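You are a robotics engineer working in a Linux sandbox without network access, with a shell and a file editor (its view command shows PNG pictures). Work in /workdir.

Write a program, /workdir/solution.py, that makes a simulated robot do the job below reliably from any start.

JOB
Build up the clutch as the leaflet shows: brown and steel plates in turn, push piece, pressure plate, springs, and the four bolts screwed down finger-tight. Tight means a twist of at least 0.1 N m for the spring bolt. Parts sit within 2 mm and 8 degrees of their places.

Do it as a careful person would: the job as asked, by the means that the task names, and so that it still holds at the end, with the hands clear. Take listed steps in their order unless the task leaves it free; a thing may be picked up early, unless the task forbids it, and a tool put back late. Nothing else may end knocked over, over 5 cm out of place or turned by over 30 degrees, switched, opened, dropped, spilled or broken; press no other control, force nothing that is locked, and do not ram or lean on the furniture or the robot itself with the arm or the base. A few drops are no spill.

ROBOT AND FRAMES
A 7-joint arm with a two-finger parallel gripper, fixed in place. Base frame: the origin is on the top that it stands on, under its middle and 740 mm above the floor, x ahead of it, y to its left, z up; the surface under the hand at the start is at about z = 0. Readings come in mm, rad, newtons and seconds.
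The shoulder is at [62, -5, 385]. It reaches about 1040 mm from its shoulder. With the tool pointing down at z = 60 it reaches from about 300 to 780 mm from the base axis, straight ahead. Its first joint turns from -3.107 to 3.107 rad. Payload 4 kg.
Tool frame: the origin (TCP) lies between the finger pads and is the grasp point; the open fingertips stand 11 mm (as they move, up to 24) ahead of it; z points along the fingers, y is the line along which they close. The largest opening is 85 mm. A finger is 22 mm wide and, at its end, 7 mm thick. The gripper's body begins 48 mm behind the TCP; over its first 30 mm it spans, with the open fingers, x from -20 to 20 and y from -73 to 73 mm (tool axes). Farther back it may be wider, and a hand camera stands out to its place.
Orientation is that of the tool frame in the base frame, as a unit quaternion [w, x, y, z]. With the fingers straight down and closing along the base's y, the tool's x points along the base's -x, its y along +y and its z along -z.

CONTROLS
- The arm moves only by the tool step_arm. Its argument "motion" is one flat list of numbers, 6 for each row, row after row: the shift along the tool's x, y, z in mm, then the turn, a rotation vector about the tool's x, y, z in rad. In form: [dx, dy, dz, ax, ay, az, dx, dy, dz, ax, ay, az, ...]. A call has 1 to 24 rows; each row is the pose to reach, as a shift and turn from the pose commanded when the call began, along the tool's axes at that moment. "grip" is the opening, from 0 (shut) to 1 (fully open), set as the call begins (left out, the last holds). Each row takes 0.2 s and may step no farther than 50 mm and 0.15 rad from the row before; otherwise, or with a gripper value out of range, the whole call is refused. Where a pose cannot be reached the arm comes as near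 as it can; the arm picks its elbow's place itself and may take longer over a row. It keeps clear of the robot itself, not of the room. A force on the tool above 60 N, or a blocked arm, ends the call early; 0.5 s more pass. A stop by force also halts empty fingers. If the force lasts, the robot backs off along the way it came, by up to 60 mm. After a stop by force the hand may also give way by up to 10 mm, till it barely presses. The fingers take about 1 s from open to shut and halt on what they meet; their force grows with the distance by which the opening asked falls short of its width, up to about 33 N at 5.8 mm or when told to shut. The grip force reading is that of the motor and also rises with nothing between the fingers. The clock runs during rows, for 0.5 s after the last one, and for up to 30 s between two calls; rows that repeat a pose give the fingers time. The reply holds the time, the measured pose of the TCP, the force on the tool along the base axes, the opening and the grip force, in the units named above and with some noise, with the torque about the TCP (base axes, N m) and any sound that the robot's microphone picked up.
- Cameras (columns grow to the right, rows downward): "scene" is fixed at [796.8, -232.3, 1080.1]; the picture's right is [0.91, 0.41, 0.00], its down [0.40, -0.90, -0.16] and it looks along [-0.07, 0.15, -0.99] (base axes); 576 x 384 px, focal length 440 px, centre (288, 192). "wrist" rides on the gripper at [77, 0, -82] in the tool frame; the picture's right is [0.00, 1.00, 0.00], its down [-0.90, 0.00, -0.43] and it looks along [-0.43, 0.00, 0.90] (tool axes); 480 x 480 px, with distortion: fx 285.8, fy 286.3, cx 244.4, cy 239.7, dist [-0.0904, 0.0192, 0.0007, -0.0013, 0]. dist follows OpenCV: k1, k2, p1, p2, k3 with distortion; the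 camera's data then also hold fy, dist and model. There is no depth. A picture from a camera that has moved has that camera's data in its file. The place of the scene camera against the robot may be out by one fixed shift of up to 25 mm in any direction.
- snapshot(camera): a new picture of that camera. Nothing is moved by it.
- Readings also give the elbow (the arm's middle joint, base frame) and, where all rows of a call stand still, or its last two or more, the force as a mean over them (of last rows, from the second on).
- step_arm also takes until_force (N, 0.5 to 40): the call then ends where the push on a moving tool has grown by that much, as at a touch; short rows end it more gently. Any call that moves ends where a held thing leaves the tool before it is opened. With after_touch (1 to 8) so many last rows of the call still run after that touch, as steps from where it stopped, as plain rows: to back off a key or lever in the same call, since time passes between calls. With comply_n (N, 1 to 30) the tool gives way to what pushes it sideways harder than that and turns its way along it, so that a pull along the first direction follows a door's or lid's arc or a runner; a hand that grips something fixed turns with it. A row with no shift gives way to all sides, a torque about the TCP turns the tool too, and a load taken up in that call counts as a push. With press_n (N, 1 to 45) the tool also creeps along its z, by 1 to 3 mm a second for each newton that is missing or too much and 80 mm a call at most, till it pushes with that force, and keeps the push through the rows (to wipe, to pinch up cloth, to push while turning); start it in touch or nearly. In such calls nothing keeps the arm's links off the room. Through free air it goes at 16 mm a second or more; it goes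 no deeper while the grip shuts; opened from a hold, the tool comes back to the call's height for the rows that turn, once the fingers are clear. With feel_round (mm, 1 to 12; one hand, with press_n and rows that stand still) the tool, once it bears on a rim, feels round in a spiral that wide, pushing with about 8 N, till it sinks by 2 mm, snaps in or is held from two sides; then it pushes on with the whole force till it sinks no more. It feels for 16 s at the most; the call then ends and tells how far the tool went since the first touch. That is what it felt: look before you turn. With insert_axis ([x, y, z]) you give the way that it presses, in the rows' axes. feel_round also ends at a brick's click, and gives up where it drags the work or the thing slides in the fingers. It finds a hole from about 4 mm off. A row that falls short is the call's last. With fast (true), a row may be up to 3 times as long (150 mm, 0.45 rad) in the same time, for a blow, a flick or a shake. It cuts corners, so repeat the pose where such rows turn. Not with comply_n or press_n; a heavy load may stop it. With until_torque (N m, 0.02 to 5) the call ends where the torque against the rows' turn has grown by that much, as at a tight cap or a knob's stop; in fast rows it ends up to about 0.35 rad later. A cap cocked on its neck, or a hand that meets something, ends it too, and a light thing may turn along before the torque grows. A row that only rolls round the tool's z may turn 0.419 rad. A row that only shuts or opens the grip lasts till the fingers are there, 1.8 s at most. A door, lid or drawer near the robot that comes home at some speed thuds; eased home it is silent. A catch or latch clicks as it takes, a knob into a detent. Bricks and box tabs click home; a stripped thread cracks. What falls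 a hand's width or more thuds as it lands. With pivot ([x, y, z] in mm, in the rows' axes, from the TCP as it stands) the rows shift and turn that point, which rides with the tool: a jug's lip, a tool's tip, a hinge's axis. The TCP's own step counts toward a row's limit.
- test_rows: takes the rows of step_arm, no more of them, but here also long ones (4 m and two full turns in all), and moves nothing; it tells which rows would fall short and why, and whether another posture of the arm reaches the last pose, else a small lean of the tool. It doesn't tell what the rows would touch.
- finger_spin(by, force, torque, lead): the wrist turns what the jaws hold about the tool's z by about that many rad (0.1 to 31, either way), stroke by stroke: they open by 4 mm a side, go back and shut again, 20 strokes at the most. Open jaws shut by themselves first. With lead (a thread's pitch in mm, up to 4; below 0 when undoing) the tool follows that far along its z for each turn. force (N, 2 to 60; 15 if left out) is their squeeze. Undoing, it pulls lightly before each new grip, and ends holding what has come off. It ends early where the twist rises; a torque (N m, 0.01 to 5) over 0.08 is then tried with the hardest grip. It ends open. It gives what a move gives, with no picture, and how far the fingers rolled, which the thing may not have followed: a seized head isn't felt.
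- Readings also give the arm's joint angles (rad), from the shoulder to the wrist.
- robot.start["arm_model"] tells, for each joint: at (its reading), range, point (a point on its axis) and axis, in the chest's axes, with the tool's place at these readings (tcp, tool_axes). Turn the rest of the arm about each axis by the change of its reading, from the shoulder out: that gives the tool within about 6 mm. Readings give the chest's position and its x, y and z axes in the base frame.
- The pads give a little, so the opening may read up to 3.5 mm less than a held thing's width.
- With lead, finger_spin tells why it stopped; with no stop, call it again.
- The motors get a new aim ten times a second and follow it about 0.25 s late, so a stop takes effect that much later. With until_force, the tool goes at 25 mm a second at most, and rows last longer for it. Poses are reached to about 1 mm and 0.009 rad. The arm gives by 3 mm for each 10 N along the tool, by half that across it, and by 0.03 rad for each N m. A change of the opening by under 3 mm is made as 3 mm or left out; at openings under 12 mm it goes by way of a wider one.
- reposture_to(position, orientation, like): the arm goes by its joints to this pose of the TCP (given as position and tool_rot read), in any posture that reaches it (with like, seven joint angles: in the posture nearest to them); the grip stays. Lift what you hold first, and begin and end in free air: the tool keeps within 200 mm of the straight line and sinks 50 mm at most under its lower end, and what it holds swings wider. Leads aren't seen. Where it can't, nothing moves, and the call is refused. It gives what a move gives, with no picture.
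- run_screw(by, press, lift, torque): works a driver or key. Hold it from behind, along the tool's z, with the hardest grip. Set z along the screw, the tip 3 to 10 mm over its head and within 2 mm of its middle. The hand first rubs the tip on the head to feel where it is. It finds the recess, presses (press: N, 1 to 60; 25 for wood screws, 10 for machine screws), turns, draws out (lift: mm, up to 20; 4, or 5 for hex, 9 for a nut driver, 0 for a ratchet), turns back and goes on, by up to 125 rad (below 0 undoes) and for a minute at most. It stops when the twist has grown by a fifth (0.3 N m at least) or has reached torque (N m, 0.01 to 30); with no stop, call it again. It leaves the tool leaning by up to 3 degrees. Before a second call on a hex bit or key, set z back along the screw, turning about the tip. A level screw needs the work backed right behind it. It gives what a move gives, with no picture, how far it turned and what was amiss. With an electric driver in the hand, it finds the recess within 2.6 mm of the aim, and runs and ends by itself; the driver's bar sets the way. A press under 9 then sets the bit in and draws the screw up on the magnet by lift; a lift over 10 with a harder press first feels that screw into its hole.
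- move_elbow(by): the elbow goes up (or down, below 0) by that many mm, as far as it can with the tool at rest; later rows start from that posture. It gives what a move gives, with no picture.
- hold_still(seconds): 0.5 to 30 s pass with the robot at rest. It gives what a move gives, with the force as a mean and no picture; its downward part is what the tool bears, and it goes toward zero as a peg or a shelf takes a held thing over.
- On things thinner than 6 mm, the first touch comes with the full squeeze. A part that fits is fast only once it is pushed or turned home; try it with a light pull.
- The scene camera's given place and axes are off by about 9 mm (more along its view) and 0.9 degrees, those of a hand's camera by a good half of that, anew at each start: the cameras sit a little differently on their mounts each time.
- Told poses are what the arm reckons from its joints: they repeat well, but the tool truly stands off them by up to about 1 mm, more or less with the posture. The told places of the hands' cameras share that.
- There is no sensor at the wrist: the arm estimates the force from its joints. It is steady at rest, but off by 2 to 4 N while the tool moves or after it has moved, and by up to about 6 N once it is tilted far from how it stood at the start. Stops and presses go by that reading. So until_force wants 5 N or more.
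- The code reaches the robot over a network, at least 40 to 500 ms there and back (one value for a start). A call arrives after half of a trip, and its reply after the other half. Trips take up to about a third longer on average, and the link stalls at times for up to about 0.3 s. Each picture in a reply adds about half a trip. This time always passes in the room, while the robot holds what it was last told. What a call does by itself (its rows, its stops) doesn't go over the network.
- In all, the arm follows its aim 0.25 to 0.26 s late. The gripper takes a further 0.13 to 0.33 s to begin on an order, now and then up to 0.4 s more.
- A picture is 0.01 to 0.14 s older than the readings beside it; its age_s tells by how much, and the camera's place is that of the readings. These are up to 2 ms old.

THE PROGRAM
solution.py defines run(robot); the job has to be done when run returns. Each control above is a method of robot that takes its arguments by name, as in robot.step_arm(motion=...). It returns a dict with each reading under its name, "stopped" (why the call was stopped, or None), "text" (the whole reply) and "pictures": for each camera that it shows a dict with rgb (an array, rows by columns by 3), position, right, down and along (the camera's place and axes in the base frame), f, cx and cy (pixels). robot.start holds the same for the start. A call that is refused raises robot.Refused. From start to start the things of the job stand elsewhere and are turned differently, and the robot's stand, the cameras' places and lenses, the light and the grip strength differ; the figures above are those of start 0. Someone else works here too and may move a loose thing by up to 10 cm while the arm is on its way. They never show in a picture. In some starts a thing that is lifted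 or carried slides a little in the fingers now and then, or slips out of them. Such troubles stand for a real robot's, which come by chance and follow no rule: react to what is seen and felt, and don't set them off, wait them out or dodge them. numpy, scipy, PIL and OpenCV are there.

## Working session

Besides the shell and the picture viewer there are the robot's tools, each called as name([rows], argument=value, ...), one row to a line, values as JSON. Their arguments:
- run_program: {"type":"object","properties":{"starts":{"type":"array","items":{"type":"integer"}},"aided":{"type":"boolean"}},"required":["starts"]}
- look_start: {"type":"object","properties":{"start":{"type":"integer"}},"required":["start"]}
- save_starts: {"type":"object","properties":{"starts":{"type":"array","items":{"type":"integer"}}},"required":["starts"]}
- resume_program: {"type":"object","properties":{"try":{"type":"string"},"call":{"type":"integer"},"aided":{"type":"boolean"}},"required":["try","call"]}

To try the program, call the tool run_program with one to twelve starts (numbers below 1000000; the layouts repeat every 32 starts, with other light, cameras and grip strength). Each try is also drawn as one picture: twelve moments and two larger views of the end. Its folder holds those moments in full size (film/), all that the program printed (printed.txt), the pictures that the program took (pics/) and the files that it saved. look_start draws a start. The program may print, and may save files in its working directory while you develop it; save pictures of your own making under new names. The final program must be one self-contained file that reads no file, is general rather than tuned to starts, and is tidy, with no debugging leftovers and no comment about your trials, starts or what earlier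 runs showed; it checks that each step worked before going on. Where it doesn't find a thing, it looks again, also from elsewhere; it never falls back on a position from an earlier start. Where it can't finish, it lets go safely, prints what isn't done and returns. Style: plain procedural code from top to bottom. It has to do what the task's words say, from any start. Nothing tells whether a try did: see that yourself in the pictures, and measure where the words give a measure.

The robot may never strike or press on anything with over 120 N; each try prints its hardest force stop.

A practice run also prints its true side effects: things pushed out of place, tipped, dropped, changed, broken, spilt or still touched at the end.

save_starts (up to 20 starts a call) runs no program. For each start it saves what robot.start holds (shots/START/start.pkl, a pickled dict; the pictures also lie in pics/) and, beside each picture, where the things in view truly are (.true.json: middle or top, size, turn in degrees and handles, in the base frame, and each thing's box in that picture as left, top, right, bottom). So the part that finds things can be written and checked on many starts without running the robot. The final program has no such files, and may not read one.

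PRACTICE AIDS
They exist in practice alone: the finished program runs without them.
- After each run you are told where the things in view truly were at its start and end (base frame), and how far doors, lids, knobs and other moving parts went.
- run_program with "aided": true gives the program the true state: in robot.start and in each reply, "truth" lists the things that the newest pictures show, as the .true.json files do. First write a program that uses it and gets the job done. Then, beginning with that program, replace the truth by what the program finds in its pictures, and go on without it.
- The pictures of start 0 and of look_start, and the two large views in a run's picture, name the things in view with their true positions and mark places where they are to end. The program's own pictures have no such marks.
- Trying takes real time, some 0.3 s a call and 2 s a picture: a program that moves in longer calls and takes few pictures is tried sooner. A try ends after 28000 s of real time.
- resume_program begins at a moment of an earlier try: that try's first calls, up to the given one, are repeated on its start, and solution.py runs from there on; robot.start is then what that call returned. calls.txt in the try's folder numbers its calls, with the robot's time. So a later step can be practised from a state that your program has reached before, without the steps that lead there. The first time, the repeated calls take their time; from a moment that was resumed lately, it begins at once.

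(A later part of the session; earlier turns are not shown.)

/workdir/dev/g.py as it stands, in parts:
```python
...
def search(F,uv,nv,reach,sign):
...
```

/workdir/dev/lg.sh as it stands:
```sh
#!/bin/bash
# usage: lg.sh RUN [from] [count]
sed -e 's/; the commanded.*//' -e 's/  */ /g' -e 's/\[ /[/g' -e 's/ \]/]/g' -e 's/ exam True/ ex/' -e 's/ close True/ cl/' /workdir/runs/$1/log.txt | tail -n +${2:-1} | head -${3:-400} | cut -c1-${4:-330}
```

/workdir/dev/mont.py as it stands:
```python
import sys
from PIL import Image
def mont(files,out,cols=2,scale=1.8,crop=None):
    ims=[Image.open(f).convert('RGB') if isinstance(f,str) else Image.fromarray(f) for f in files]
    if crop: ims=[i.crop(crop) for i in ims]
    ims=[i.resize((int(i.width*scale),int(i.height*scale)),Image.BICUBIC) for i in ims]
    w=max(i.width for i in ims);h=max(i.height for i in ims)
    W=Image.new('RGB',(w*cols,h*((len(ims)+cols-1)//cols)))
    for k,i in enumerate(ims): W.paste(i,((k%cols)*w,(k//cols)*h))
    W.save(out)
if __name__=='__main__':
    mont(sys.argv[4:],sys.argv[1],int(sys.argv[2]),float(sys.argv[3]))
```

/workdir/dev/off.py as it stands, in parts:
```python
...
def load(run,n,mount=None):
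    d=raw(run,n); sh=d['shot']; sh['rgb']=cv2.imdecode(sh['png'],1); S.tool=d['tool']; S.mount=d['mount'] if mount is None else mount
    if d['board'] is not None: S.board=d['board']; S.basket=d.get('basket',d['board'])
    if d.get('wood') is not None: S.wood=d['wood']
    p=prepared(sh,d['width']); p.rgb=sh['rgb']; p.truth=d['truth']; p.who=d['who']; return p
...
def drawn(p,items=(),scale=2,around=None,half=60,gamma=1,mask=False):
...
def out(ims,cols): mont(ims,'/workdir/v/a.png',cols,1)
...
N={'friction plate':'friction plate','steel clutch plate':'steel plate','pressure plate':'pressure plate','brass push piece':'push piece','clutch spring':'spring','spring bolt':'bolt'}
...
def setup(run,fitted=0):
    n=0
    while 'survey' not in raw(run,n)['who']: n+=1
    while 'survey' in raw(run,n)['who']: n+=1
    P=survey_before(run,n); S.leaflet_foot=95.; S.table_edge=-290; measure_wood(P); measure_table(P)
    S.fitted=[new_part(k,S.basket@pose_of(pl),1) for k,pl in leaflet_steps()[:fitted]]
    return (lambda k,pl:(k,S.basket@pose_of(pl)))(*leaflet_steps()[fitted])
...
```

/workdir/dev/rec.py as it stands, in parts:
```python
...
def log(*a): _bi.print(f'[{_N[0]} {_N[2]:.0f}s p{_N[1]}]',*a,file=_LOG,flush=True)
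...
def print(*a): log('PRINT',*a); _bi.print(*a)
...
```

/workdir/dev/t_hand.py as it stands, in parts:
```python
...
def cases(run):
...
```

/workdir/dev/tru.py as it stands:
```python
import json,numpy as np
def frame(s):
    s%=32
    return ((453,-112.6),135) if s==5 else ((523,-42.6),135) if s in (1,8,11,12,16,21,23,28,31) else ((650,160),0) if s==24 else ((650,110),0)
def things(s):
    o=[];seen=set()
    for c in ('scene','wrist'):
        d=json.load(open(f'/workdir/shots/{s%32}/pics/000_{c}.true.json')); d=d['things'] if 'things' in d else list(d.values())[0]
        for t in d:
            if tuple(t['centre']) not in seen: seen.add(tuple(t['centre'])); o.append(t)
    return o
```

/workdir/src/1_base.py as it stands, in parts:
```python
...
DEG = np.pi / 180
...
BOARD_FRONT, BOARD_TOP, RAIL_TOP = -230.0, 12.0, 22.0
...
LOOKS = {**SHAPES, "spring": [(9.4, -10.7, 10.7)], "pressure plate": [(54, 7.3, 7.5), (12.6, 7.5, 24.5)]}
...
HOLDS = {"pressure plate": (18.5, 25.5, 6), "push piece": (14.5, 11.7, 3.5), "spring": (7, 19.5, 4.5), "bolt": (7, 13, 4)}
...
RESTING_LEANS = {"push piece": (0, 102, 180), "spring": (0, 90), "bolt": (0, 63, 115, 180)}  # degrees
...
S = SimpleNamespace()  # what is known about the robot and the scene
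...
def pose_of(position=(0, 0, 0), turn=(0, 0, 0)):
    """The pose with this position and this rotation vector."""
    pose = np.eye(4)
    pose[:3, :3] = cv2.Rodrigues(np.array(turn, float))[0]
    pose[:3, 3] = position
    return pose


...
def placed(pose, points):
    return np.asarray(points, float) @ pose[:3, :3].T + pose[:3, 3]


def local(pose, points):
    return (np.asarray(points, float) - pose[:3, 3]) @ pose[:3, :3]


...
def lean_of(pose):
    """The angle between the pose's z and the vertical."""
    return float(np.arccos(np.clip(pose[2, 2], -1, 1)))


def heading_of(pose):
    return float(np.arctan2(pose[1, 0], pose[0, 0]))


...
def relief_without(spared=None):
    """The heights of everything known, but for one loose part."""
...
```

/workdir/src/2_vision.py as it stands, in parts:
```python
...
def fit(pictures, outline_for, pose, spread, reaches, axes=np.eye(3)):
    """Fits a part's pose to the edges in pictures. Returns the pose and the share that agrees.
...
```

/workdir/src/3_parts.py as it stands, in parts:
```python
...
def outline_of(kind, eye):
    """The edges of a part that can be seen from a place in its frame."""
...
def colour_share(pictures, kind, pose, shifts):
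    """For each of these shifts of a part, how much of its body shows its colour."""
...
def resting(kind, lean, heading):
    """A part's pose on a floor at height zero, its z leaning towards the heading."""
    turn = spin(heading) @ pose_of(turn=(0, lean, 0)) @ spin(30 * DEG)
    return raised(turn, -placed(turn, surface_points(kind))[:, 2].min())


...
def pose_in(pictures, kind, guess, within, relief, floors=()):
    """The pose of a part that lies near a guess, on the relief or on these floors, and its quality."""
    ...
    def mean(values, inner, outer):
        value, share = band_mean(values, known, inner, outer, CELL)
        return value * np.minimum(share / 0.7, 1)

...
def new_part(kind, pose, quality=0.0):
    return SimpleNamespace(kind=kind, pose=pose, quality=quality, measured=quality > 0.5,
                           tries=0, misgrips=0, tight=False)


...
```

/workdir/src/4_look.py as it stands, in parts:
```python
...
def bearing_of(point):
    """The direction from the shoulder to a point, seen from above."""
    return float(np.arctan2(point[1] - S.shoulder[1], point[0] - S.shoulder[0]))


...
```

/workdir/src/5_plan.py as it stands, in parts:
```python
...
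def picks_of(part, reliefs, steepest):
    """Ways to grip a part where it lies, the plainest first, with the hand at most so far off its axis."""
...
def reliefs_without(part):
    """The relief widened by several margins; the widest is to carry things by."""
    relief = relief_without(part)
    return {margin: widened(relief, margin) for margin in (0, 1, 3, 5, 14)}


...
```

```bash
cd /workdir; export OMP_NUM_THREADS=1; cat > dev/t_lie.py <<'EOF'
exec(open('/workdir/dev/off.py').read())
run=sys.argv[1]; nf=int(sys.argv[2])
kind,seat=setup(run,nf)
print(kind, S.board[:3,3], heading_of(S.board)/DEG)
S.parts=[]
for xy in ((72,-96),(-92,-80)):
  for h in (0,90,180,270):
    spot=placed(S.board,(*xy,BOARD_TOP))
    part=new_part(kind,pose_of(spot)@resting(kind,RESTING_LEANS[kind][1]*DEG,bearing_of(spot)+h*DEG),1); S.parts=[part]
    R=reliefs_without(part); t=time.time()
    picks=list(picks_of(part,R,np.pi))
    top=[p for p in picks if p.width==HOLDS[kind][1]]
    print(xy,h,len(picks),'top',len(top),[(round(p.cost,1),round(180-lean_of(p.grip)/DEG),round(180-lean_of(part.pose@p.grip)/DEG)) for p in top[:6]],round(time.time()-t,1))
EOF
python3 dev/t_lie.py 023_start1055 7; python3 dev/t_lie.py 023_start1038 7
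```

```text
push piece [523.34 -41.82  -0.45] 135.07636782984204
(72, -96) 0 60 top 0 [] 0.1
(72, -96) 90 176 top 1 [(np.float64(5.4), 50, 52)] 0.2
(72, -96) 180 54 top 0 [] 0.1
(72, -96) 270 154 top 0 [] 0.2
(-92, -80) 0 69 top 0 [] 0.1
(-92, -80) 90 70 top 1 [(np.float64(4.8), 50, 52)] 0.1
(-92, -80) 180 68 top 0 [] 0.1
(-92, -80) 270 72 top 1 [(np.float64(5.2), 50, 52)] 0.1
push piece [650.43 109.97  -0.26] 0.07716898747503015
(72, -96) 0 22 top 0 [] 0.1
(72, -96) 90 134 top 0 [] 0.1
(72, -96) 180 27 top 0 [] 0.1
(72, -96) 270 142 top 0 [] 0.2
(-92, -80) 0 65 top 0 [] 0.1
(-92, -80) 90 110 top 0 [] 0.2
(-92, -80) 180 69 top 0 [] 0.2
(-92, -80) 270 128 top 1 [(np.float64(5.3), 50, 52)] 0.2
```

```bash
cd /workdir; export OMP_NUM_THREADS=1; cat > /tmp/a.py <<'EOF'
exec(open('/workdir/dev/off.py').read())
ims=[]
for run,ns in (('023_start1055',(84,100,101,102)),('023_start1049',(235,236,237,240)),('023_start1044',(73,109,110,111))):
    for n in ns:
        p=load(run,n); ims.append(drawn(p,scale=1))
out(ims,4)
EOF
python3 /tmp/a.py
```

```text
(no output)
```

View /workdir/v/a.png

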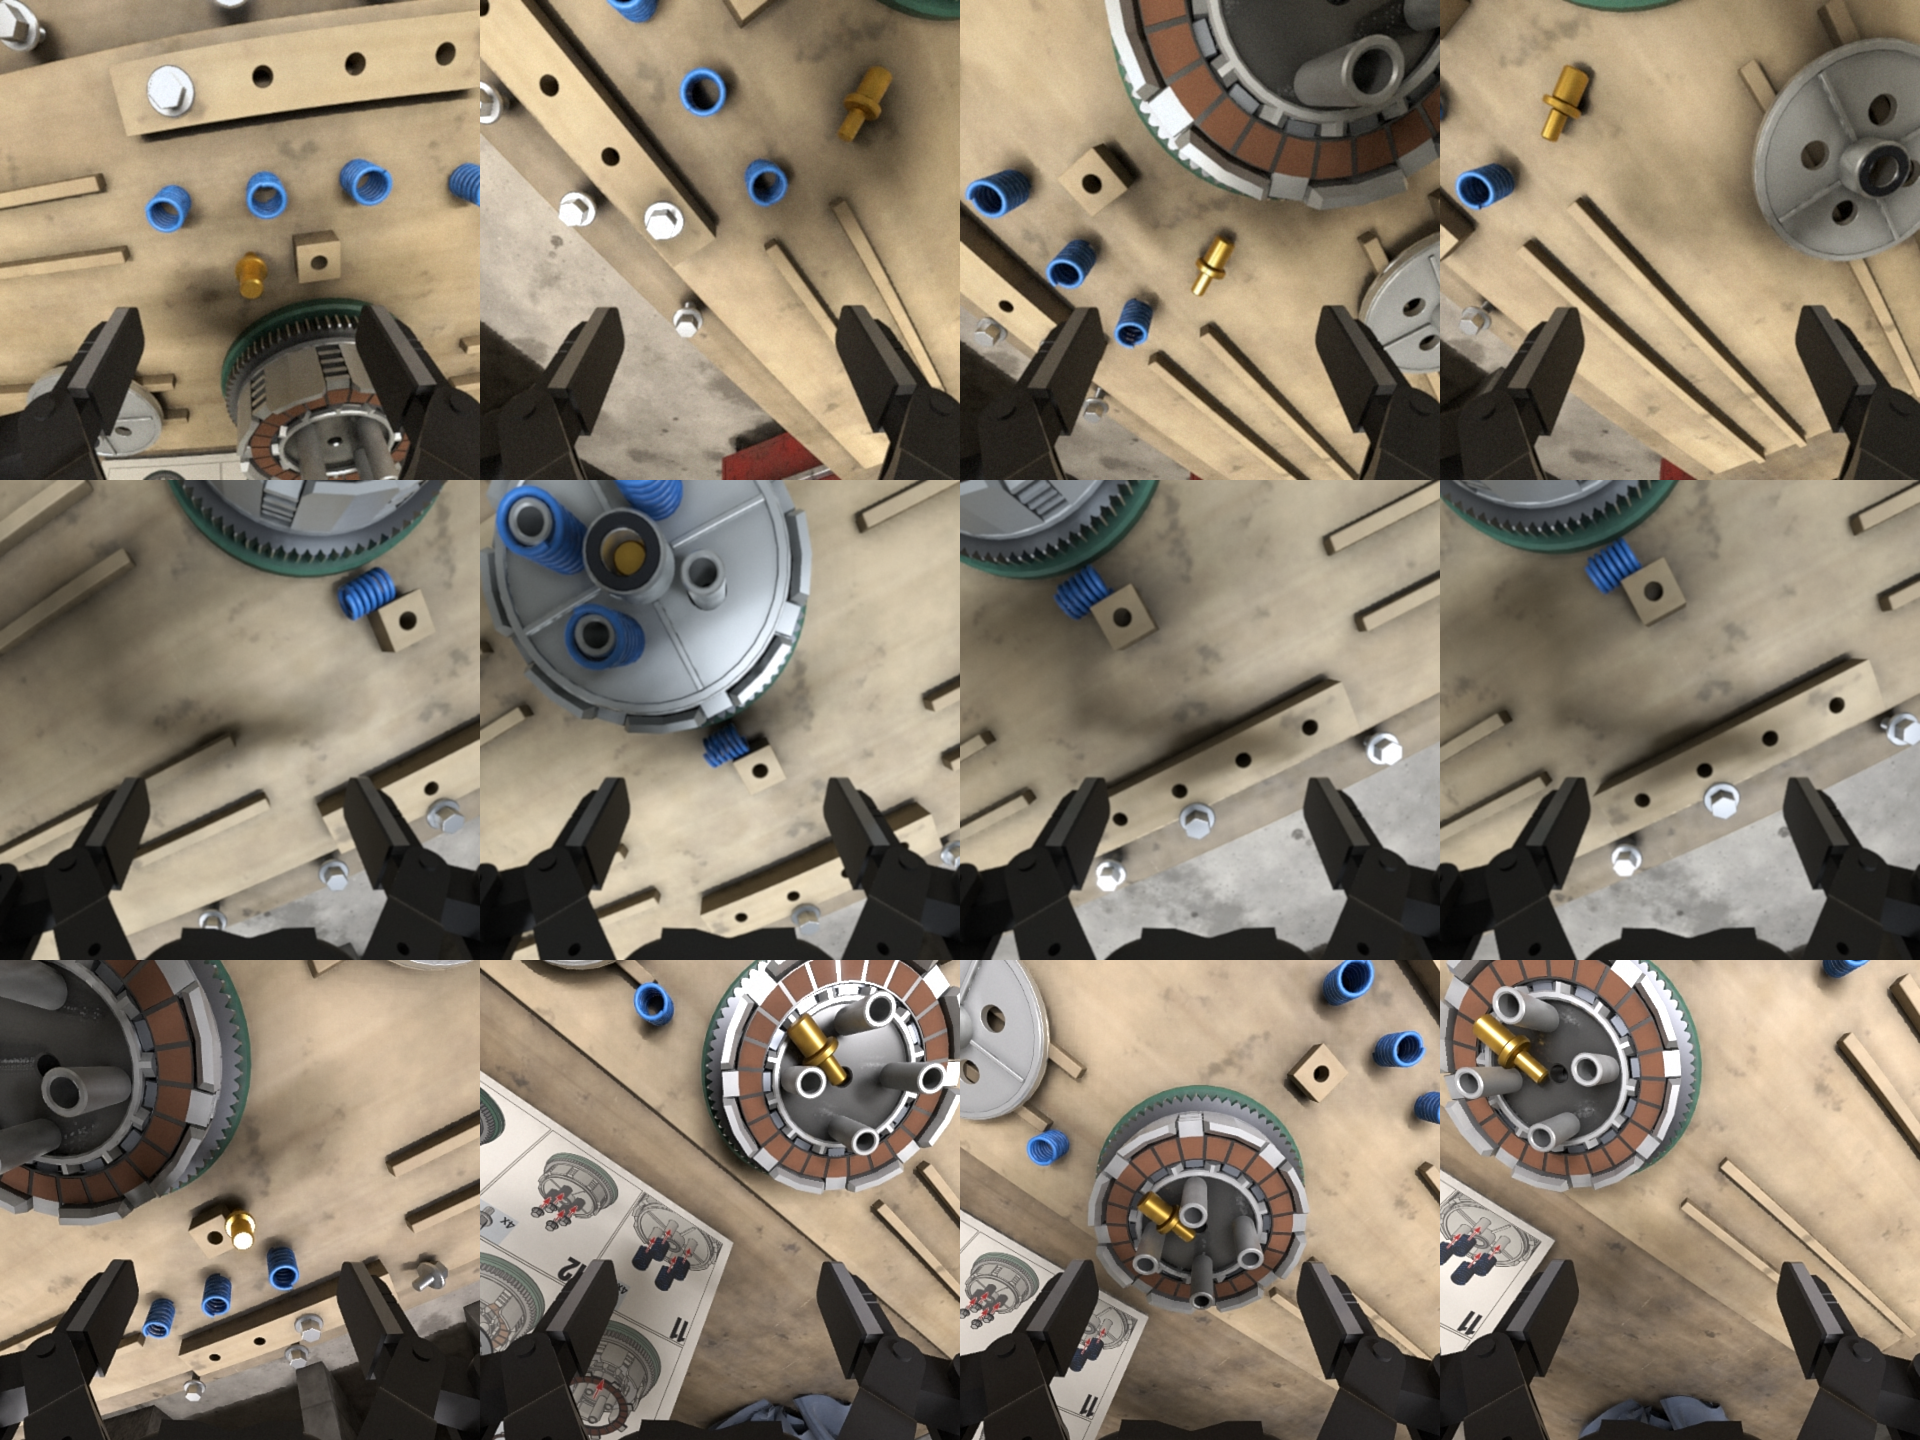

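```bash
cd /workdir; sed -n '815,826p' runs/023_start1049/rec.txt | cut -c1-330; grep -n "drag_clear" runs/023_start1034/rec.txt | cut -c1-260 | head -24
```

```text
815 1485.4 reposture_to reposture<travel<drag_clear<advance {} [633.5  16.7 137.8] w 85.2 F [1.9, 0.0, -0.6] q [ 0.04  0.9   0.04  1.35 -0.04  0.89 -1.57] []
816 1488.7 step_arm set_grip<travel<drag_clear<advance {'grip': 0.0} [633.5  16.7 137.5] w 0.0 F [2.1, 0.1, -0.3] q [ 0.04  0.9   0.04  1.35 -0.04  0.89 -1.57] []
817 1490.0 step_arm move<move<travel<drag_clear {} [632.5  16.5  86.8] w 0.0 F [1.2, 1.0, 0.3] q [ 0.04  0.98  0.04  1.37 -0.05  0.79 -1.56] []
818 1495.1 step_arm move<move<feel_to<g {'until_force': 7.0} [633.1  15.5  54.5] w 0.0 F [2.4, 0.6, 0.5] q [ 0.04  1.04  0.03  1.37 -0.04  0.74 -1.56] []
819 1498.8 step_arm move<move<drag_clear<advance {} [593.2  15.1  52.9] w 0.0 F [2.5, 1.9, 0.2] q [ 0.04  0.98  0.03  1.54 -0.05  0.62 -1.55] []
820 1500.5 step_arm move<move<drag_clear<advance {} [592.9  15.3  92.9] w 0.0 F [1.9, 0.3, 0.4] q [ 0.04  0.91  0.04  1.54 -0.05  0.7  -1.55] []
821 1501.6 step_arm move<move<travel<look_at {} [593.   15.2  92.7] w 0.0 F [1.9, 0.2, 0.2] q [ 0.04  0.91  0.04  1.54 -0.05  0.7  -1.55] []
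822 1504.9 step_arm set_grip<travel<look_at<examine {'grip': 1.0} [593.   15.2  92.6] w 85.2 F [1.9, 0.2, 0.4] q [ 0.04  0.91  0.04  1.54 -0.05  0.7  -1.55] []
823 1506.1 step_arm move<move<travel<look_at {} [592.9  15.2 142.9] w 85.2 F [1.2, -0.1, 0.9] q [ 0.04  0.82  0.02  1.52 -0.02  0.8  -1.57] []
824 1516.8 reposture_to reposture<travel<look_at<examine {} [513.  -30.1  75.4] w 85.2 F [2.6, 1.6, 0.8] q [-0.2   0.83  0.02  1.92 -0.58  0.4   1.82] []
825 pic 238 take_picture<look_at<examine<g
826 1518.4 step_arm move<move<look_at<examine {} [606.3  14.4  82.9] w 85.2 F [0.9, 1.3, -0.5] q [-0.01  0.92  0.12  1.6  -0.52  0.61  1.59] []
692:692 1216.8 reposture_to reposture<travel<drag_clear<advance {} [676.8 -30.7  82.9] w 85.1 F [0.4, 0.3, -0.8] q [-0.05  1.07  0.01  1.16 -0.01  0.92  0.06] []
693:693 1220.1 step_arm set_grip<travel<drag_clear<advance {'grip': 0.0} [677.  -30.9  83.2] w 0.0 F [0.4, 0.3, -0.7] q [-0.05  1.07  0.01  1.16 -0.01  0.92  0.06] []
702:702 1236.7 step_arm move<move<drag_clear<advance {} [665.1 -39.3  53.2] w 0.0 F [-1.3, 6.7, 34.1] q [-0.07  1.09  0.    1.24 -0.01  0.8   0.08] []
703:703 1238.0 step_arm move<move<drag_clear<advance {} [664.9 -40.2  53.3] w 0.0 F [-1.6, 13.0, 36.0] q [-0.07  1.1  -0.    1.23 -0.01  0.81  0.09] []
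704:704 1239.1 step_arm move<move<drag_clear<advance {} [665.1 -41.1  53.4] w 0.0 F [-3.4, 17.0, 39.7] q [-0.07  1.1   0.    1.22 -0.01  0.81  0.09] []
705:705 1240.2 step_arm move<move<drag_clear<advance {} [665.3 -42.8  53. ] w 0.0 F [-3.3, 20.4, 42.0] q [-0.07  1.1   0.    1.23 -0.01  0.81  0.09] []
706:706 1242.1 step_arm move<move<drag_clear<advance {} [652.9 -59.6  62.4] w 0.0 F [-1.2, 0.5, -1.0] q [-0.08  1.08  0.03  1.22  0.    0.87  0.07] []
707:707 1243.6 step_arm move<move<drag_clear<advance {} [665.1 -43.2  93.6] w 0.0 F [0.7, -0.7, -1.7] q [-0.08  1.03  0.    1.23 -0.01  0.87  0.09] []
743:743 1321.0 reposture_to reposture<travel<drag_clear<advance {} [665.1 -44.3  85.2] w 85.1 F [-0.4, -1.1, -1.1] q [-0.07  1.05  0.    1.21 -0.    0.88  0.08] []
744:744 1324.8 step_arm set_grip<travel<drag_clear<advance {'grip': 0.0} [664.8 -44.5  84.9] w 0.0 F [-0.4, -1.1, -1.0] q [-0.07  1.05  0.    1.21 -0.    0.88  0.08] []
746:746 1332.4 step_arm move<move<drag_clear<advance {} [685.3 -43.2  54.4] w 0.0 F [-0.9, 1.8, 2.7] q [-0.07  1.14  0.    1.11 -0.01  0.89  0.08] []
747:747 1333.9 step_arm move<move<drag_clear<advance {} [684.  -44.4  91.7] w 0.0 F [0.9, 0.7, -2.3] q [-0.07  1.08  0.    1.11 -0.    0.95  0.08] []
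832:832 1507.2 reposture_to reposture<travel<drag_clear<advance {} [664.3 -44.4 135.7] w 85.1 F [0.6, 0.6, -1.1] q [-0.07  0.97  0.02  1.2  -0.02  0.98  0.09] []
833:833 1510.7 step_arm set_grip<travel<drag_clear<advance {'grip': 0.0} [664.8 -44.2 136.1] w 0.0 F [0.2, 0.2, -1.0] q [-0.06  0.97  0.02  1.2  -0.02  0.98  0.09] []
834:834 1511.9 step_arm move<move<travel<drag_clear {} [665.8 -43.7  87.2] w 0.0 F [0.4, 0.1, -1.0] q [-0.06  1.04  0.02  1.21 -0.02  0.89  0.09] []
836:836 1519.5 step_arm move<move<drag_clear<advance {} [684.2 -43.6  54.1] w 0.0 F [-3.6, 1.7, 2.3] q [-0.06  1.14  0.02  1.11 -0.03  0.89  0.09] []
837:837 1521.2 step_arm move<move<drag_clear<advance {} [684.5 -44.   92.1] w 0.0 F [0.2, -0.2, -1.6] q [-0.06  1.07  0.03  1.12 -0.02  0.95  0.09] []
```

```bash
cd /workdir; dev/lg.sh 023_start1034 | awk '/DONE 10/{f=1} f' | grep -v SURVEY | head -36 | cut -c1-170; dev/lg.sh 023_start1040 | grep -B3 -A3 DRAG | cut -c1-170
```

```text
[606 1067s p168] DONE 10 spring
[612 1074s p171] ex spring [-75.1 -151.7 25.4] L0 y0 q0.79 |err [-0.4 0.6 -0.] L0 y0
[612 1074s p171] plan direct 0.1+0.1 w19.5/27.5 tilt 0->0 to [-18. -18. 89.4] L0
[626 1092s p172] cl w 19.5 spring [-75.3 -151.8 25.4] L0 y-0 q0.83 |err [-0.6 0.5 -0.] L0 y-0
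[629 1096s p172] FORCED DROP spring [-76. -152. 47.]
[629 1096s p172] CARRY FAILED spring [-75.7 -152.1 47.1] L0 y-0 q0.83 |err [-1. 0.2 21.7] L0 y-0
[658 1159s p185] ex spring [-75.6 -151.3 25.5] L0 y0 q0.78 |err [-0.8 1. -0.] L0 y0
[660 1162s p186] plan direct 0.1+0.2 w19.5/27.5 tilt 0->0 to [-18. -18. 89.4] L0
[669 1176s p187] cl w 19.2 spring [-75.6 -151.1 25.5] L0 y0 q0.83 |err [-0.8 1.3 -0.] L0 y-0
[685 1200s p190] ex spring [-18.3 -17.9 87.7] L0 y-0 q0.69 |err [-0.8 0.6 0.2] L0 y0
[685 1200s p190] DONE 11 spring
[691 1208s p193] ex spring [26.2 -142.2 20.3] L90 y-0 q0.53 |err [-0.1 0.3 -1.2] L90 y-0
[691 1208s p193] plan NONE
[691 1208s p193] DRAG (array([-14., -14., 0.]), 0)
[701 1234s p193] short 3.4
[715 1255s p196] exam False spring [16.2 -152.1 20.3] L90 y-0 q0.43 |err [2. 3.4 -1.2] L90 y0
[742 1314s p209] ex spring [14.6 -154.7 21.8] L90 y0 q0.47 |err [0.3 0.8 0.4] L90 y-0
[742 1314s p209] plan NONE
[742 1314s p209] DRAG (array([20., -0., 0.]), 0)
[755 1346s p212] exam False spring [28.6 -154.7 21.8] L90 y0 q0.42 |err [13.3 0.8 0.4] L90 y0
[782 1404s p225] ex spring [15.9 -154.4 21.6] L88 y-0 q0.45 |err [0.7 1.1 0.1] L90 y-0
[782 1404s p225] plan direct 5.7+1.7 w19.5/27.5 tilt 26->62 to [-18. 18. 88.2] L0
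[796 1428s p226] cl w 17.9 spring [16. -154.8 21.6] L88 y0 q0.42 |err [0.7 0.7 0.1] L90 y0
[799 1432s p226] FORCED DROP spring [16. -155. 44.]
[799 1432s p226] CARRY FAILED spring [16.5 -154.8 43.6] L88 y0 q0.42 |err [1.2 0.7 22.1] L90 y0
[829 1498s p239] ex spring [13.4 -153.6 22.9] L86 y0 q0.52 |err [-2.9 1.9 1.5] L90 y0
[831 1502s p240] plan NONE
[831 1502s p240] DRAG (array([20., -0., 0.]), 0)
[845 1532s p243] ex spring [23.1 -151.6 21.7] L87 y-0 q0.58 |err [-0.2 -0.1 0.2] L90 y0
[845 1532s p243] plan direct 5.5+1.7 w19.5/27.5 tilt 25->62 to [-18. 18. 88.2] L0
[858 1554s p244] cl w 17.9 spring [23.3 -151.4 21.7] L87 y-0 q0.86 |err [0. 0.1 0.2] L90 y-0
[874 1584s p247] ex spring [-18.3 17.8 87.7] L0 y-0 q0.63 |err [-0.9 0.3 1.3] L180 y-0
[874 1584s p247] DONE 12 spring
[880 1594s p250] ex spring [83.1 -114.5 25.6] L0 y0 q0.77 |err [-0.2 0.1 0.1] L0 y0
[880 1594s p250] plan direct 0.1+0.4 w19.5/27.5 tilt 0->0 to [18. -18. 88.2] L0
[888 1611s p251] cl w 19.5 spring [83.4 -114.3 25.5] L0 y-0 q0.76 |err [0.1 0.3 0.1] L0 y-0
[741 1702s p173] DONE 16 bolt
[751 1717s p176] ex bolt [116. -111.2 21.5] L63 y-23 q0.65 |err [-0.4 0.1 -0.4] L62 y-0
[753 1722s p177] plan NONE
[753 1722s p177] DRAG (array([15., 37., 0.]), 0)
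[768 1754s p180] ex bolt [128.7 -91.2 22.8] L180 y-25 q0.64 |err [-1.2 0.1 -1.1] L180 y-7
[768 1754s p180] plan rest 5.0+14.8 w20.6/28.6 tilt 24->41 to [64. -108. 23.1] L115
[778 1775s p181] cl w 20.7 bolt [129. -91.2 22.8] L180 y-25 q0.60 |err [-1.5 0.3 -1.1] L180 y-7
```

```bash
cd /workdir; export OMP_NUM_THREADS=1; cat > /tmp/a.py <<'EOF'
exec(open('/workdir/dev/off.py').read())
ims=[]
for run,nf,n,g,w in (('023_start1044',7,89,(0,0,65.5),45),('023_start1044',7,202,(0,0,65.5),45),('023_start1055',7,108,(72,-96,21),9),('023_start1049',12,238,(-12,-89,22),9)):
    kind,seat=setup(run,nf)
    P=[load(run,k) for k in range(n-3,n)]
    guess=pose_of(placed(S.board,g))
    pose,q=pose_in(P,kind,guess,w,relief_without(),[seat[2,3]-resting(kind,0,0)[2,3]]*(w>9))
    print(run,local(S.board,pose[:3,3]),lean_of(pose)/DEG,q,colour_share(P,kind,pose,np.zeros((1,3))),fit(P,partial(outline_of,kind),pose,(1,1,1,.01,.01,.01),(1.5,))[1])
    for p in P:
        ims.append(drawn(p,[(placed(pose,outline_of(kind,local(pose,p.pose[:3,3]))[:,:3]),(255,0,0))],scale=4,around=pose[:3,3],half=50))
out(ims,3)
EOF
python3 /tmp/a.py
```

```text
023_start1044 [18.73  4.65 74.72] 102.0 0.3296383101717215 [0.51] 0.3780821917808219
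023_start1044 [11.19  0.11 74.7 ] 102.0 0.4438202247191011 [0.61] 0.43258426966292135
023_start1055 [ 72.4  -95.41  21.4 ] 102.0 0.48467966573816157 [0.81] 0.4818941504178273
023_start1049 [-11.79 -88.87  22.3 ] 76.51599666100213 0.5151515151515151 [1.] 0.5242424242424243
```

View /workdir/v/a.png

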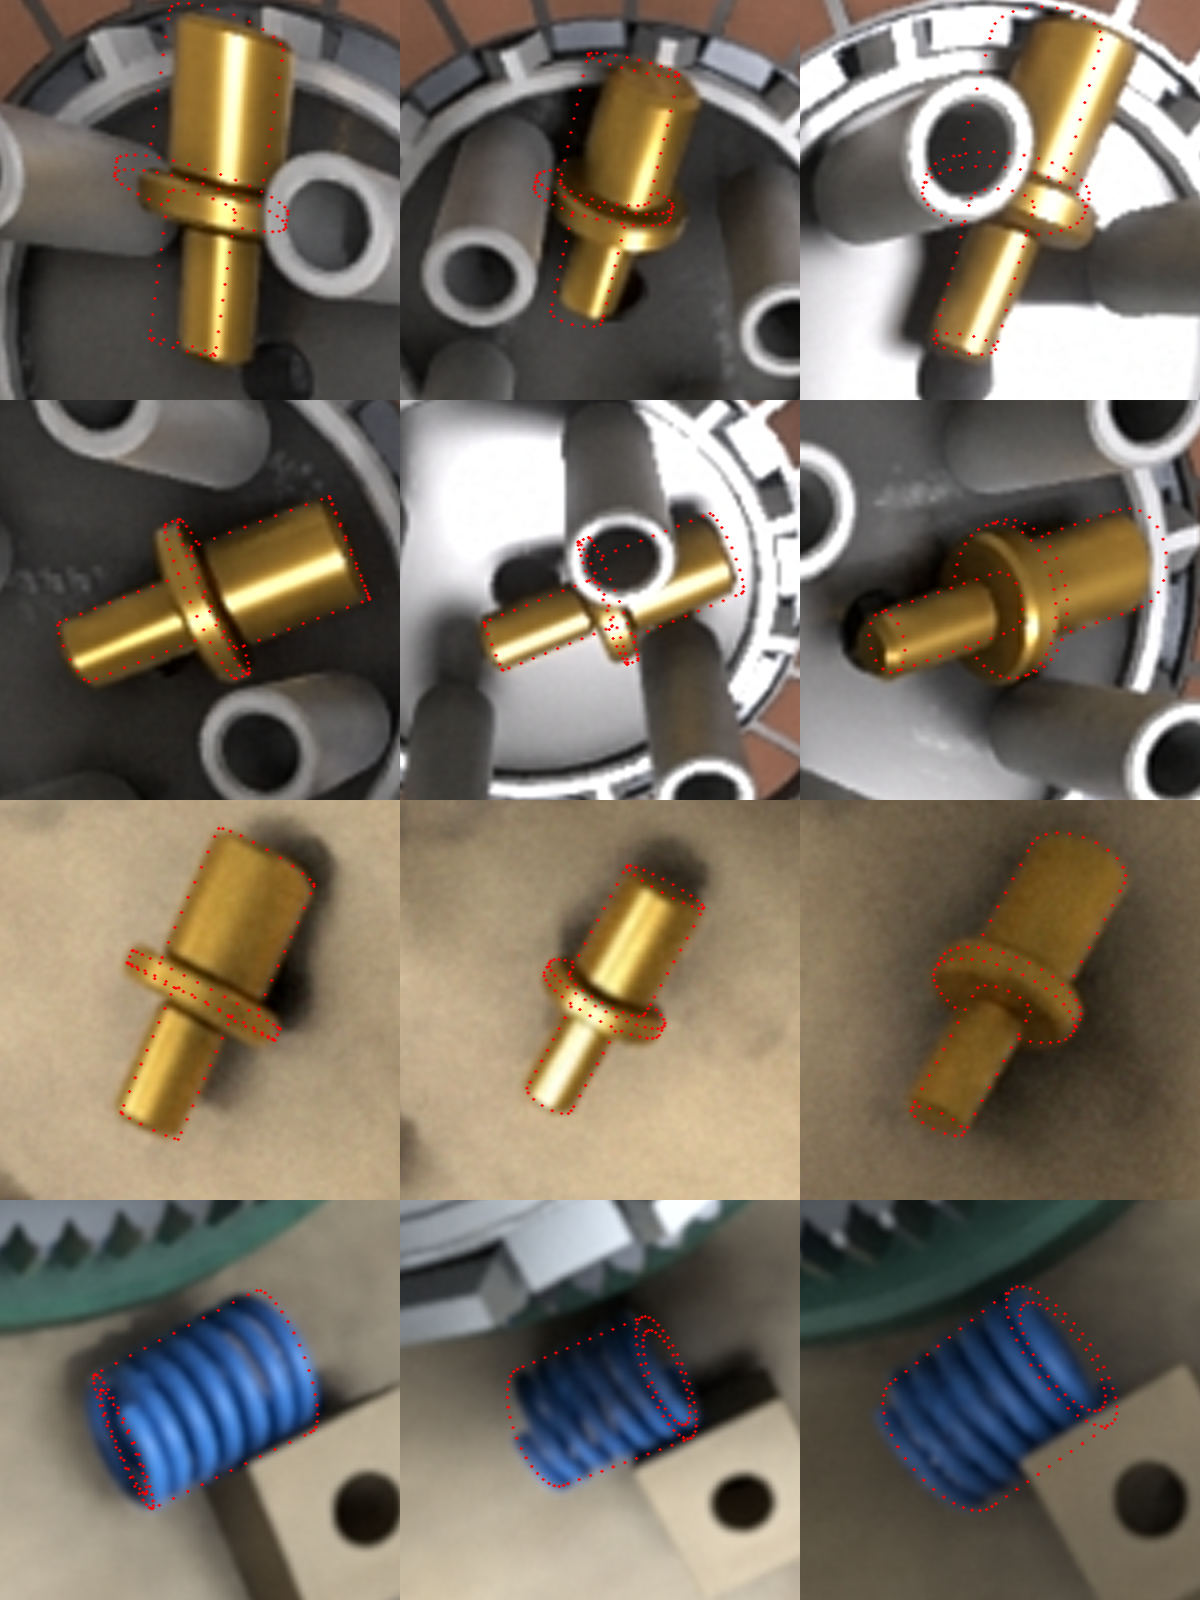

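```bash
cd /workdir; export OMP_NUM_THREADS=1; nproc; cat > dev/cases.py <<'EOF'
exec(open('/workdir/dev/off.py').read())
def exam_cases(runs,tag):
    "close-up looks of one kind: run, last picture, fitted count, logged board pose, lean, quality, true lean"
    o=[]
    for run in runs:
        nf=0
        for l in open(f'/workdir/runs/{run}/log.txt'):
            m=re.search(r'DONE (\d+)',l)
            if m: nf=int(m[1])
            m=re.match(r'\[\d+ \d+s p(\d+)\]\s+exam (\w+) '+tag+r'\s+\[(.*?)\] L(\d+) \S+ q([\d.]+) \|err \[(.*?)\] L(\d+)',l)
            if m: o.append(SimpleNamespace(run=run,n=int(m[1]),nf=nf,ok=m[2]=='True',at=np.array(m[3].split(),float),lean=int(m[4]),q=float(m[5]),err=np.array(m[6].split(),float),tilt=int(m[7])))
    return o
def runs_of(*ids): return sorted(r for r in os.listdir('/workdir/runs') if r[:3] in ids and os.path.exists(f'/workdir/runs/{r}/log.txt'))
NAME={v:k for k,v in N.items()}; MID={'pressure plate':12.25,'push piece':1.15,'bolt':-2.05}
def true_of(P,kind,near):
    T=[t for p in P for t in p.truth or [] if t['name']==NAME[kind]]
    return min(T,key=lambda t:np.linalg.norm(t['centre']-near)) if T else None
EOF
cat > /tmp/a.py <<'EOF'
exec(open('/workdir/dev/cases.py').read())
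C=exam_cases(runs_of('022','023'),'push p')
print(len(C)); 
C=[c for c in C if c.ok]
lying=[c for c in C if c.tilt>60 and np.hypot(*c.at[:2])>60]; up=[c for c in C if c.tilt<10]
sel=lying[::5]+up[::3]; print(len(lying),len(up),len(sel))
data=[]
for c in sel:
    kind,seat=setup(c.run,7); P=[load(c.run,k) for k in range(c.n-3,c.n)]
    pose,q=pose_in(P,kind,pose_of(placed(S.board,c.at)),4,relief_without(),[c.at[2]+S.board[2,3]-16]*(c.tilt<10))
    data.append((P,pose,c,S.wood))
print(true_of(P,kind,pose[:3,3]))
def score(x):
    LOOKS[kind]=[(x[0],x[1],x[2]),(x[3],x[2],x[4]),(x[5],x[4],x[6])]
    r=[fit(P,partial(outline_of,kind),pose,(1,1,1,.02,.02,0),(2,1.5)) for P,pose,c,w in data]
    return np.array([a[1] for a in r]),r
x=np.array([3.5,-16,0,9,1.5,5.9,18.3]); best=score(x)[0]; print(best.round(2),best.mean())
for step in (0.6,0.6,0.3,0.15):
    for i in range(7):
        for s in (step,-step):
            y=x.copy(); y[i]+=s*(0.4 if i in(0,3,5) else 1); q=score(y)[0]
            if q.mean()>best.mean()+.001: x,best=y,q; break
    print(x,best.round(2),best.mean())
for (pose,q),(P,_,c,w) in zip(score(x)[1],data):
    t=true_of(P,kind,pose[:3,3]); print(c.tilt,round(lean_of(pose)/DEG),local(pose,t['centre']).round(1),(pose[:3,3]-t['centre']).round(1))
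EOF
time python3 /tmp/a.py
```

```text
1
127
65 37 26
{'name': 'brass push piece', 'centre': [575.0, 63.0, 30.0], 'size': [18.0, 18.0, 35.0], 'yaw': -83.0, 'tilt': 0, 'foot_top_z': [12.0, 47.0]}Traceback (most recent call last):
  File "/tmp/a.py", line 17, in <module>
    x=np.array([3.5,-16,0,9,1.5,5.9,18.3]); best=score(x)[0]; print(best.round(2),best.mean())
                                                 ~~~~~^^^
  File "/tmp/a.py", line 15, in score
    r=[fit(P,partial(outline_of,kind),pose,(1,1,1,.02,.02,0),(2,1.5)) for P,pose,c,w in data]
       ~~~^^^^^^^^^^^^^^^^^^^^^^^^^^^^^^^^^^^^^^^^^^^^^^^^^^^^^^^^^^^
  File "/workdir/src/2_vision.py", line 144, in fit
    outline = outline_for(local(changed(change), picture.pose[:3, 3]))
  File "/workdir/src/3_parts.py", line 57, in outline_of
    edges += [circle(radius, z, int(min(4 * radius, 72))) for z in (low, high)[high - low < 1:]]
                                                                   ~~~~~~~~~~~^^^^^^^^^^^^^^^^^
TypeError: slice indices must be integers or None or have an __index__ method

real	0m46.012s
user	0m44.892s
sys	0m1.342s
```

```bash
cd /workdir; export OMP_NUM_THREADS=1; sed -i 's/^    LOOKS\[kind\]=/    x=x.tolist(); LOOKS[kind]=/; s/x=np.array(\[3.5,-16,0,9,1.5,5.9,18.3\]); best=score(x)\[0\]/print(score(np.array([3.5,-16,0,9,1.5,5.9,18.3]))[0].round(2)); x=np.array([3.5,-15.7,0.2,9,2.8,6,18.6]); best=score(x)[0]/' /tmp/a.py; time python3 /tmp/a.py
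```

```text
127
65 37 26
{'name': 'brass push piece', 'centre': [575.0, 63.0, 30.0], 'size': [18.0, 18.0, 35.0], 'yaw': -83.0, 'tilt': 0, 'foot_top_z': [12.0, 47.0]}
[0.57 0.5  0.56 0.5  0.52 0.54 0.51 0.61 0.64 0.6  0.49 0.56 0.56 0.63 0.71 0.71 0.57 0.56 0.64 0.62 0.69 0.6  0.75 0.7  0.6  0.64]
[0.53 0.45 0.52 0.44 0.57 0.49 0.56 0.53 0.56 0.55 0.48 0.5  0.48 0.58 0.71 0.73 0.58 0.55 0.63 0.6  0.74 0.58 0.78 0.65 0.59 0.63] 0.5771852989232298
[  3.74 -15.1    0.2    8.76   3.4    5.76  18.6 ] [0.62 0.44 0.59 0.39 0.64 0.5  0.61 0.6  0.58 0.59 0.49 0.55 0.6  0.64 0.7  0.67 0.59 0.6  0.63 0.52 0.67 0.61 0.76 0.69 0.71 0.66] 0.6014447417366248
[  3.74 -15.1   -0.4    8.52   3.4    5.76  18.6 ] [0.71 0.45 0.7  0.47 0.66 0.59 0.64 0.62 0.61 0.59 0.65 0.62 0.66 0.64 0.65 0.71 0.58 0.56 0.66 0.45 0.69 0.64 0.78 0.68 0.73 0.68] 0.6311566805606562
[  3.86 -15.1   -0.7    8.52   3.4    5.76  18.6 ] [0.74 0.46 0.75 0.51 0.69 0.6  0.69 0.62 0.57 0.6  0.67 0.65 0.68 0.68 0.65 0.71 0.58 0.55 0.67 0.45 0.7  0.64 0.78 0.71 0.72 0.7 ] 0.6442088194987116
[  3.86 -15.1   -0.7    8.52   3.4    5.82  18.6 ] [0.75 0.47 0.73 0.52 0.68 0.6  0.66 0.61 0.58 0.59 0.67 0.64 0.68 0.62 0.67 0.76 0.59 0.54 0.68 0.46 0.7  0.62 0.81 0.71 0.72 0.71] 0.6455046126636285
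101 101 [-0.5  0.1  1.3] [-1.4 -0.3 -0.3]
101 107 [-1.1 -0.   0.8] [-1.1  0.2 -0.8]
101 102 [-0.3  0.1  1.2] [-1.2 -0.3 -0. ]
101 106 [-0.6 -0.2  0.8] [-1.   0.2 -0.2]
101 102 [0.4 0.5 0.7] [0.8 0.5 0.3]
101 104 [0.5 0.4 0.4] [0.4 0.5 0.3]
101 102 [0.6 0.3 0.8] [0.9 0.4 0.5]
101 102 [0.2 0.5 1.3] [ 0.6 -1.2  0.1]
101 105 [0.4 0.2 1.2] [ 0.5 -1.   0.5]
101 102 [-0.3  0.3  0.8] [ 0.1 -0.9 -0.2]
101 102 [-0.3  0.2  2.3] [0.7 2.2 0.1]
101 102 [-0.  -0.1  1.1] [0.9 0.6 0.2]
101 102 [-0.   0.4  1.1] [0.6 1.  0.1]
0 0 [-0.8  0.9  1.2] [ 1.1 -0.4 -1.2]
0 0 [-0.  -0.4  2.3] [ 0.   0.4 -2.3]
0 1 [-0.5 -1.   2.1] [ 0.5  1.  -2.1]
0 0 [-0.1 -0.1  2.5] [ 0.   0.1 -2.5]
0 1 [-0.4 -0.4  1.5] [ 0.2  0.5 -1.5]
8 6 [-0.4 -0.4  1.9] [ 0.   0.5 -1.9]
0 0 [1.1 1.1 2.2] [-1.2 -1.1 -2.2]
0 1 [ 0.4 -0.3  3.3] [-0.4  0.3 -3.3]
0 0 [ 0.3 -1.2  2.3] [-0.3  1.2 -2.3]
0 1 [ 1.  -0.8  3.5] [-1.1  0.8 -3.5]
0 1 [ 0.3 -0.1  2.3] [-0.3 -0.1 -2.3]
0 0 [0.5 0.1 2.4] [-0.4 -0.4 -2.4]
0 0 [-0.  -0.5  1.9] [-0.2  0.4 -1.9]
real	1m27.036s
user	1m26.088s
sys	0m1.239s
```

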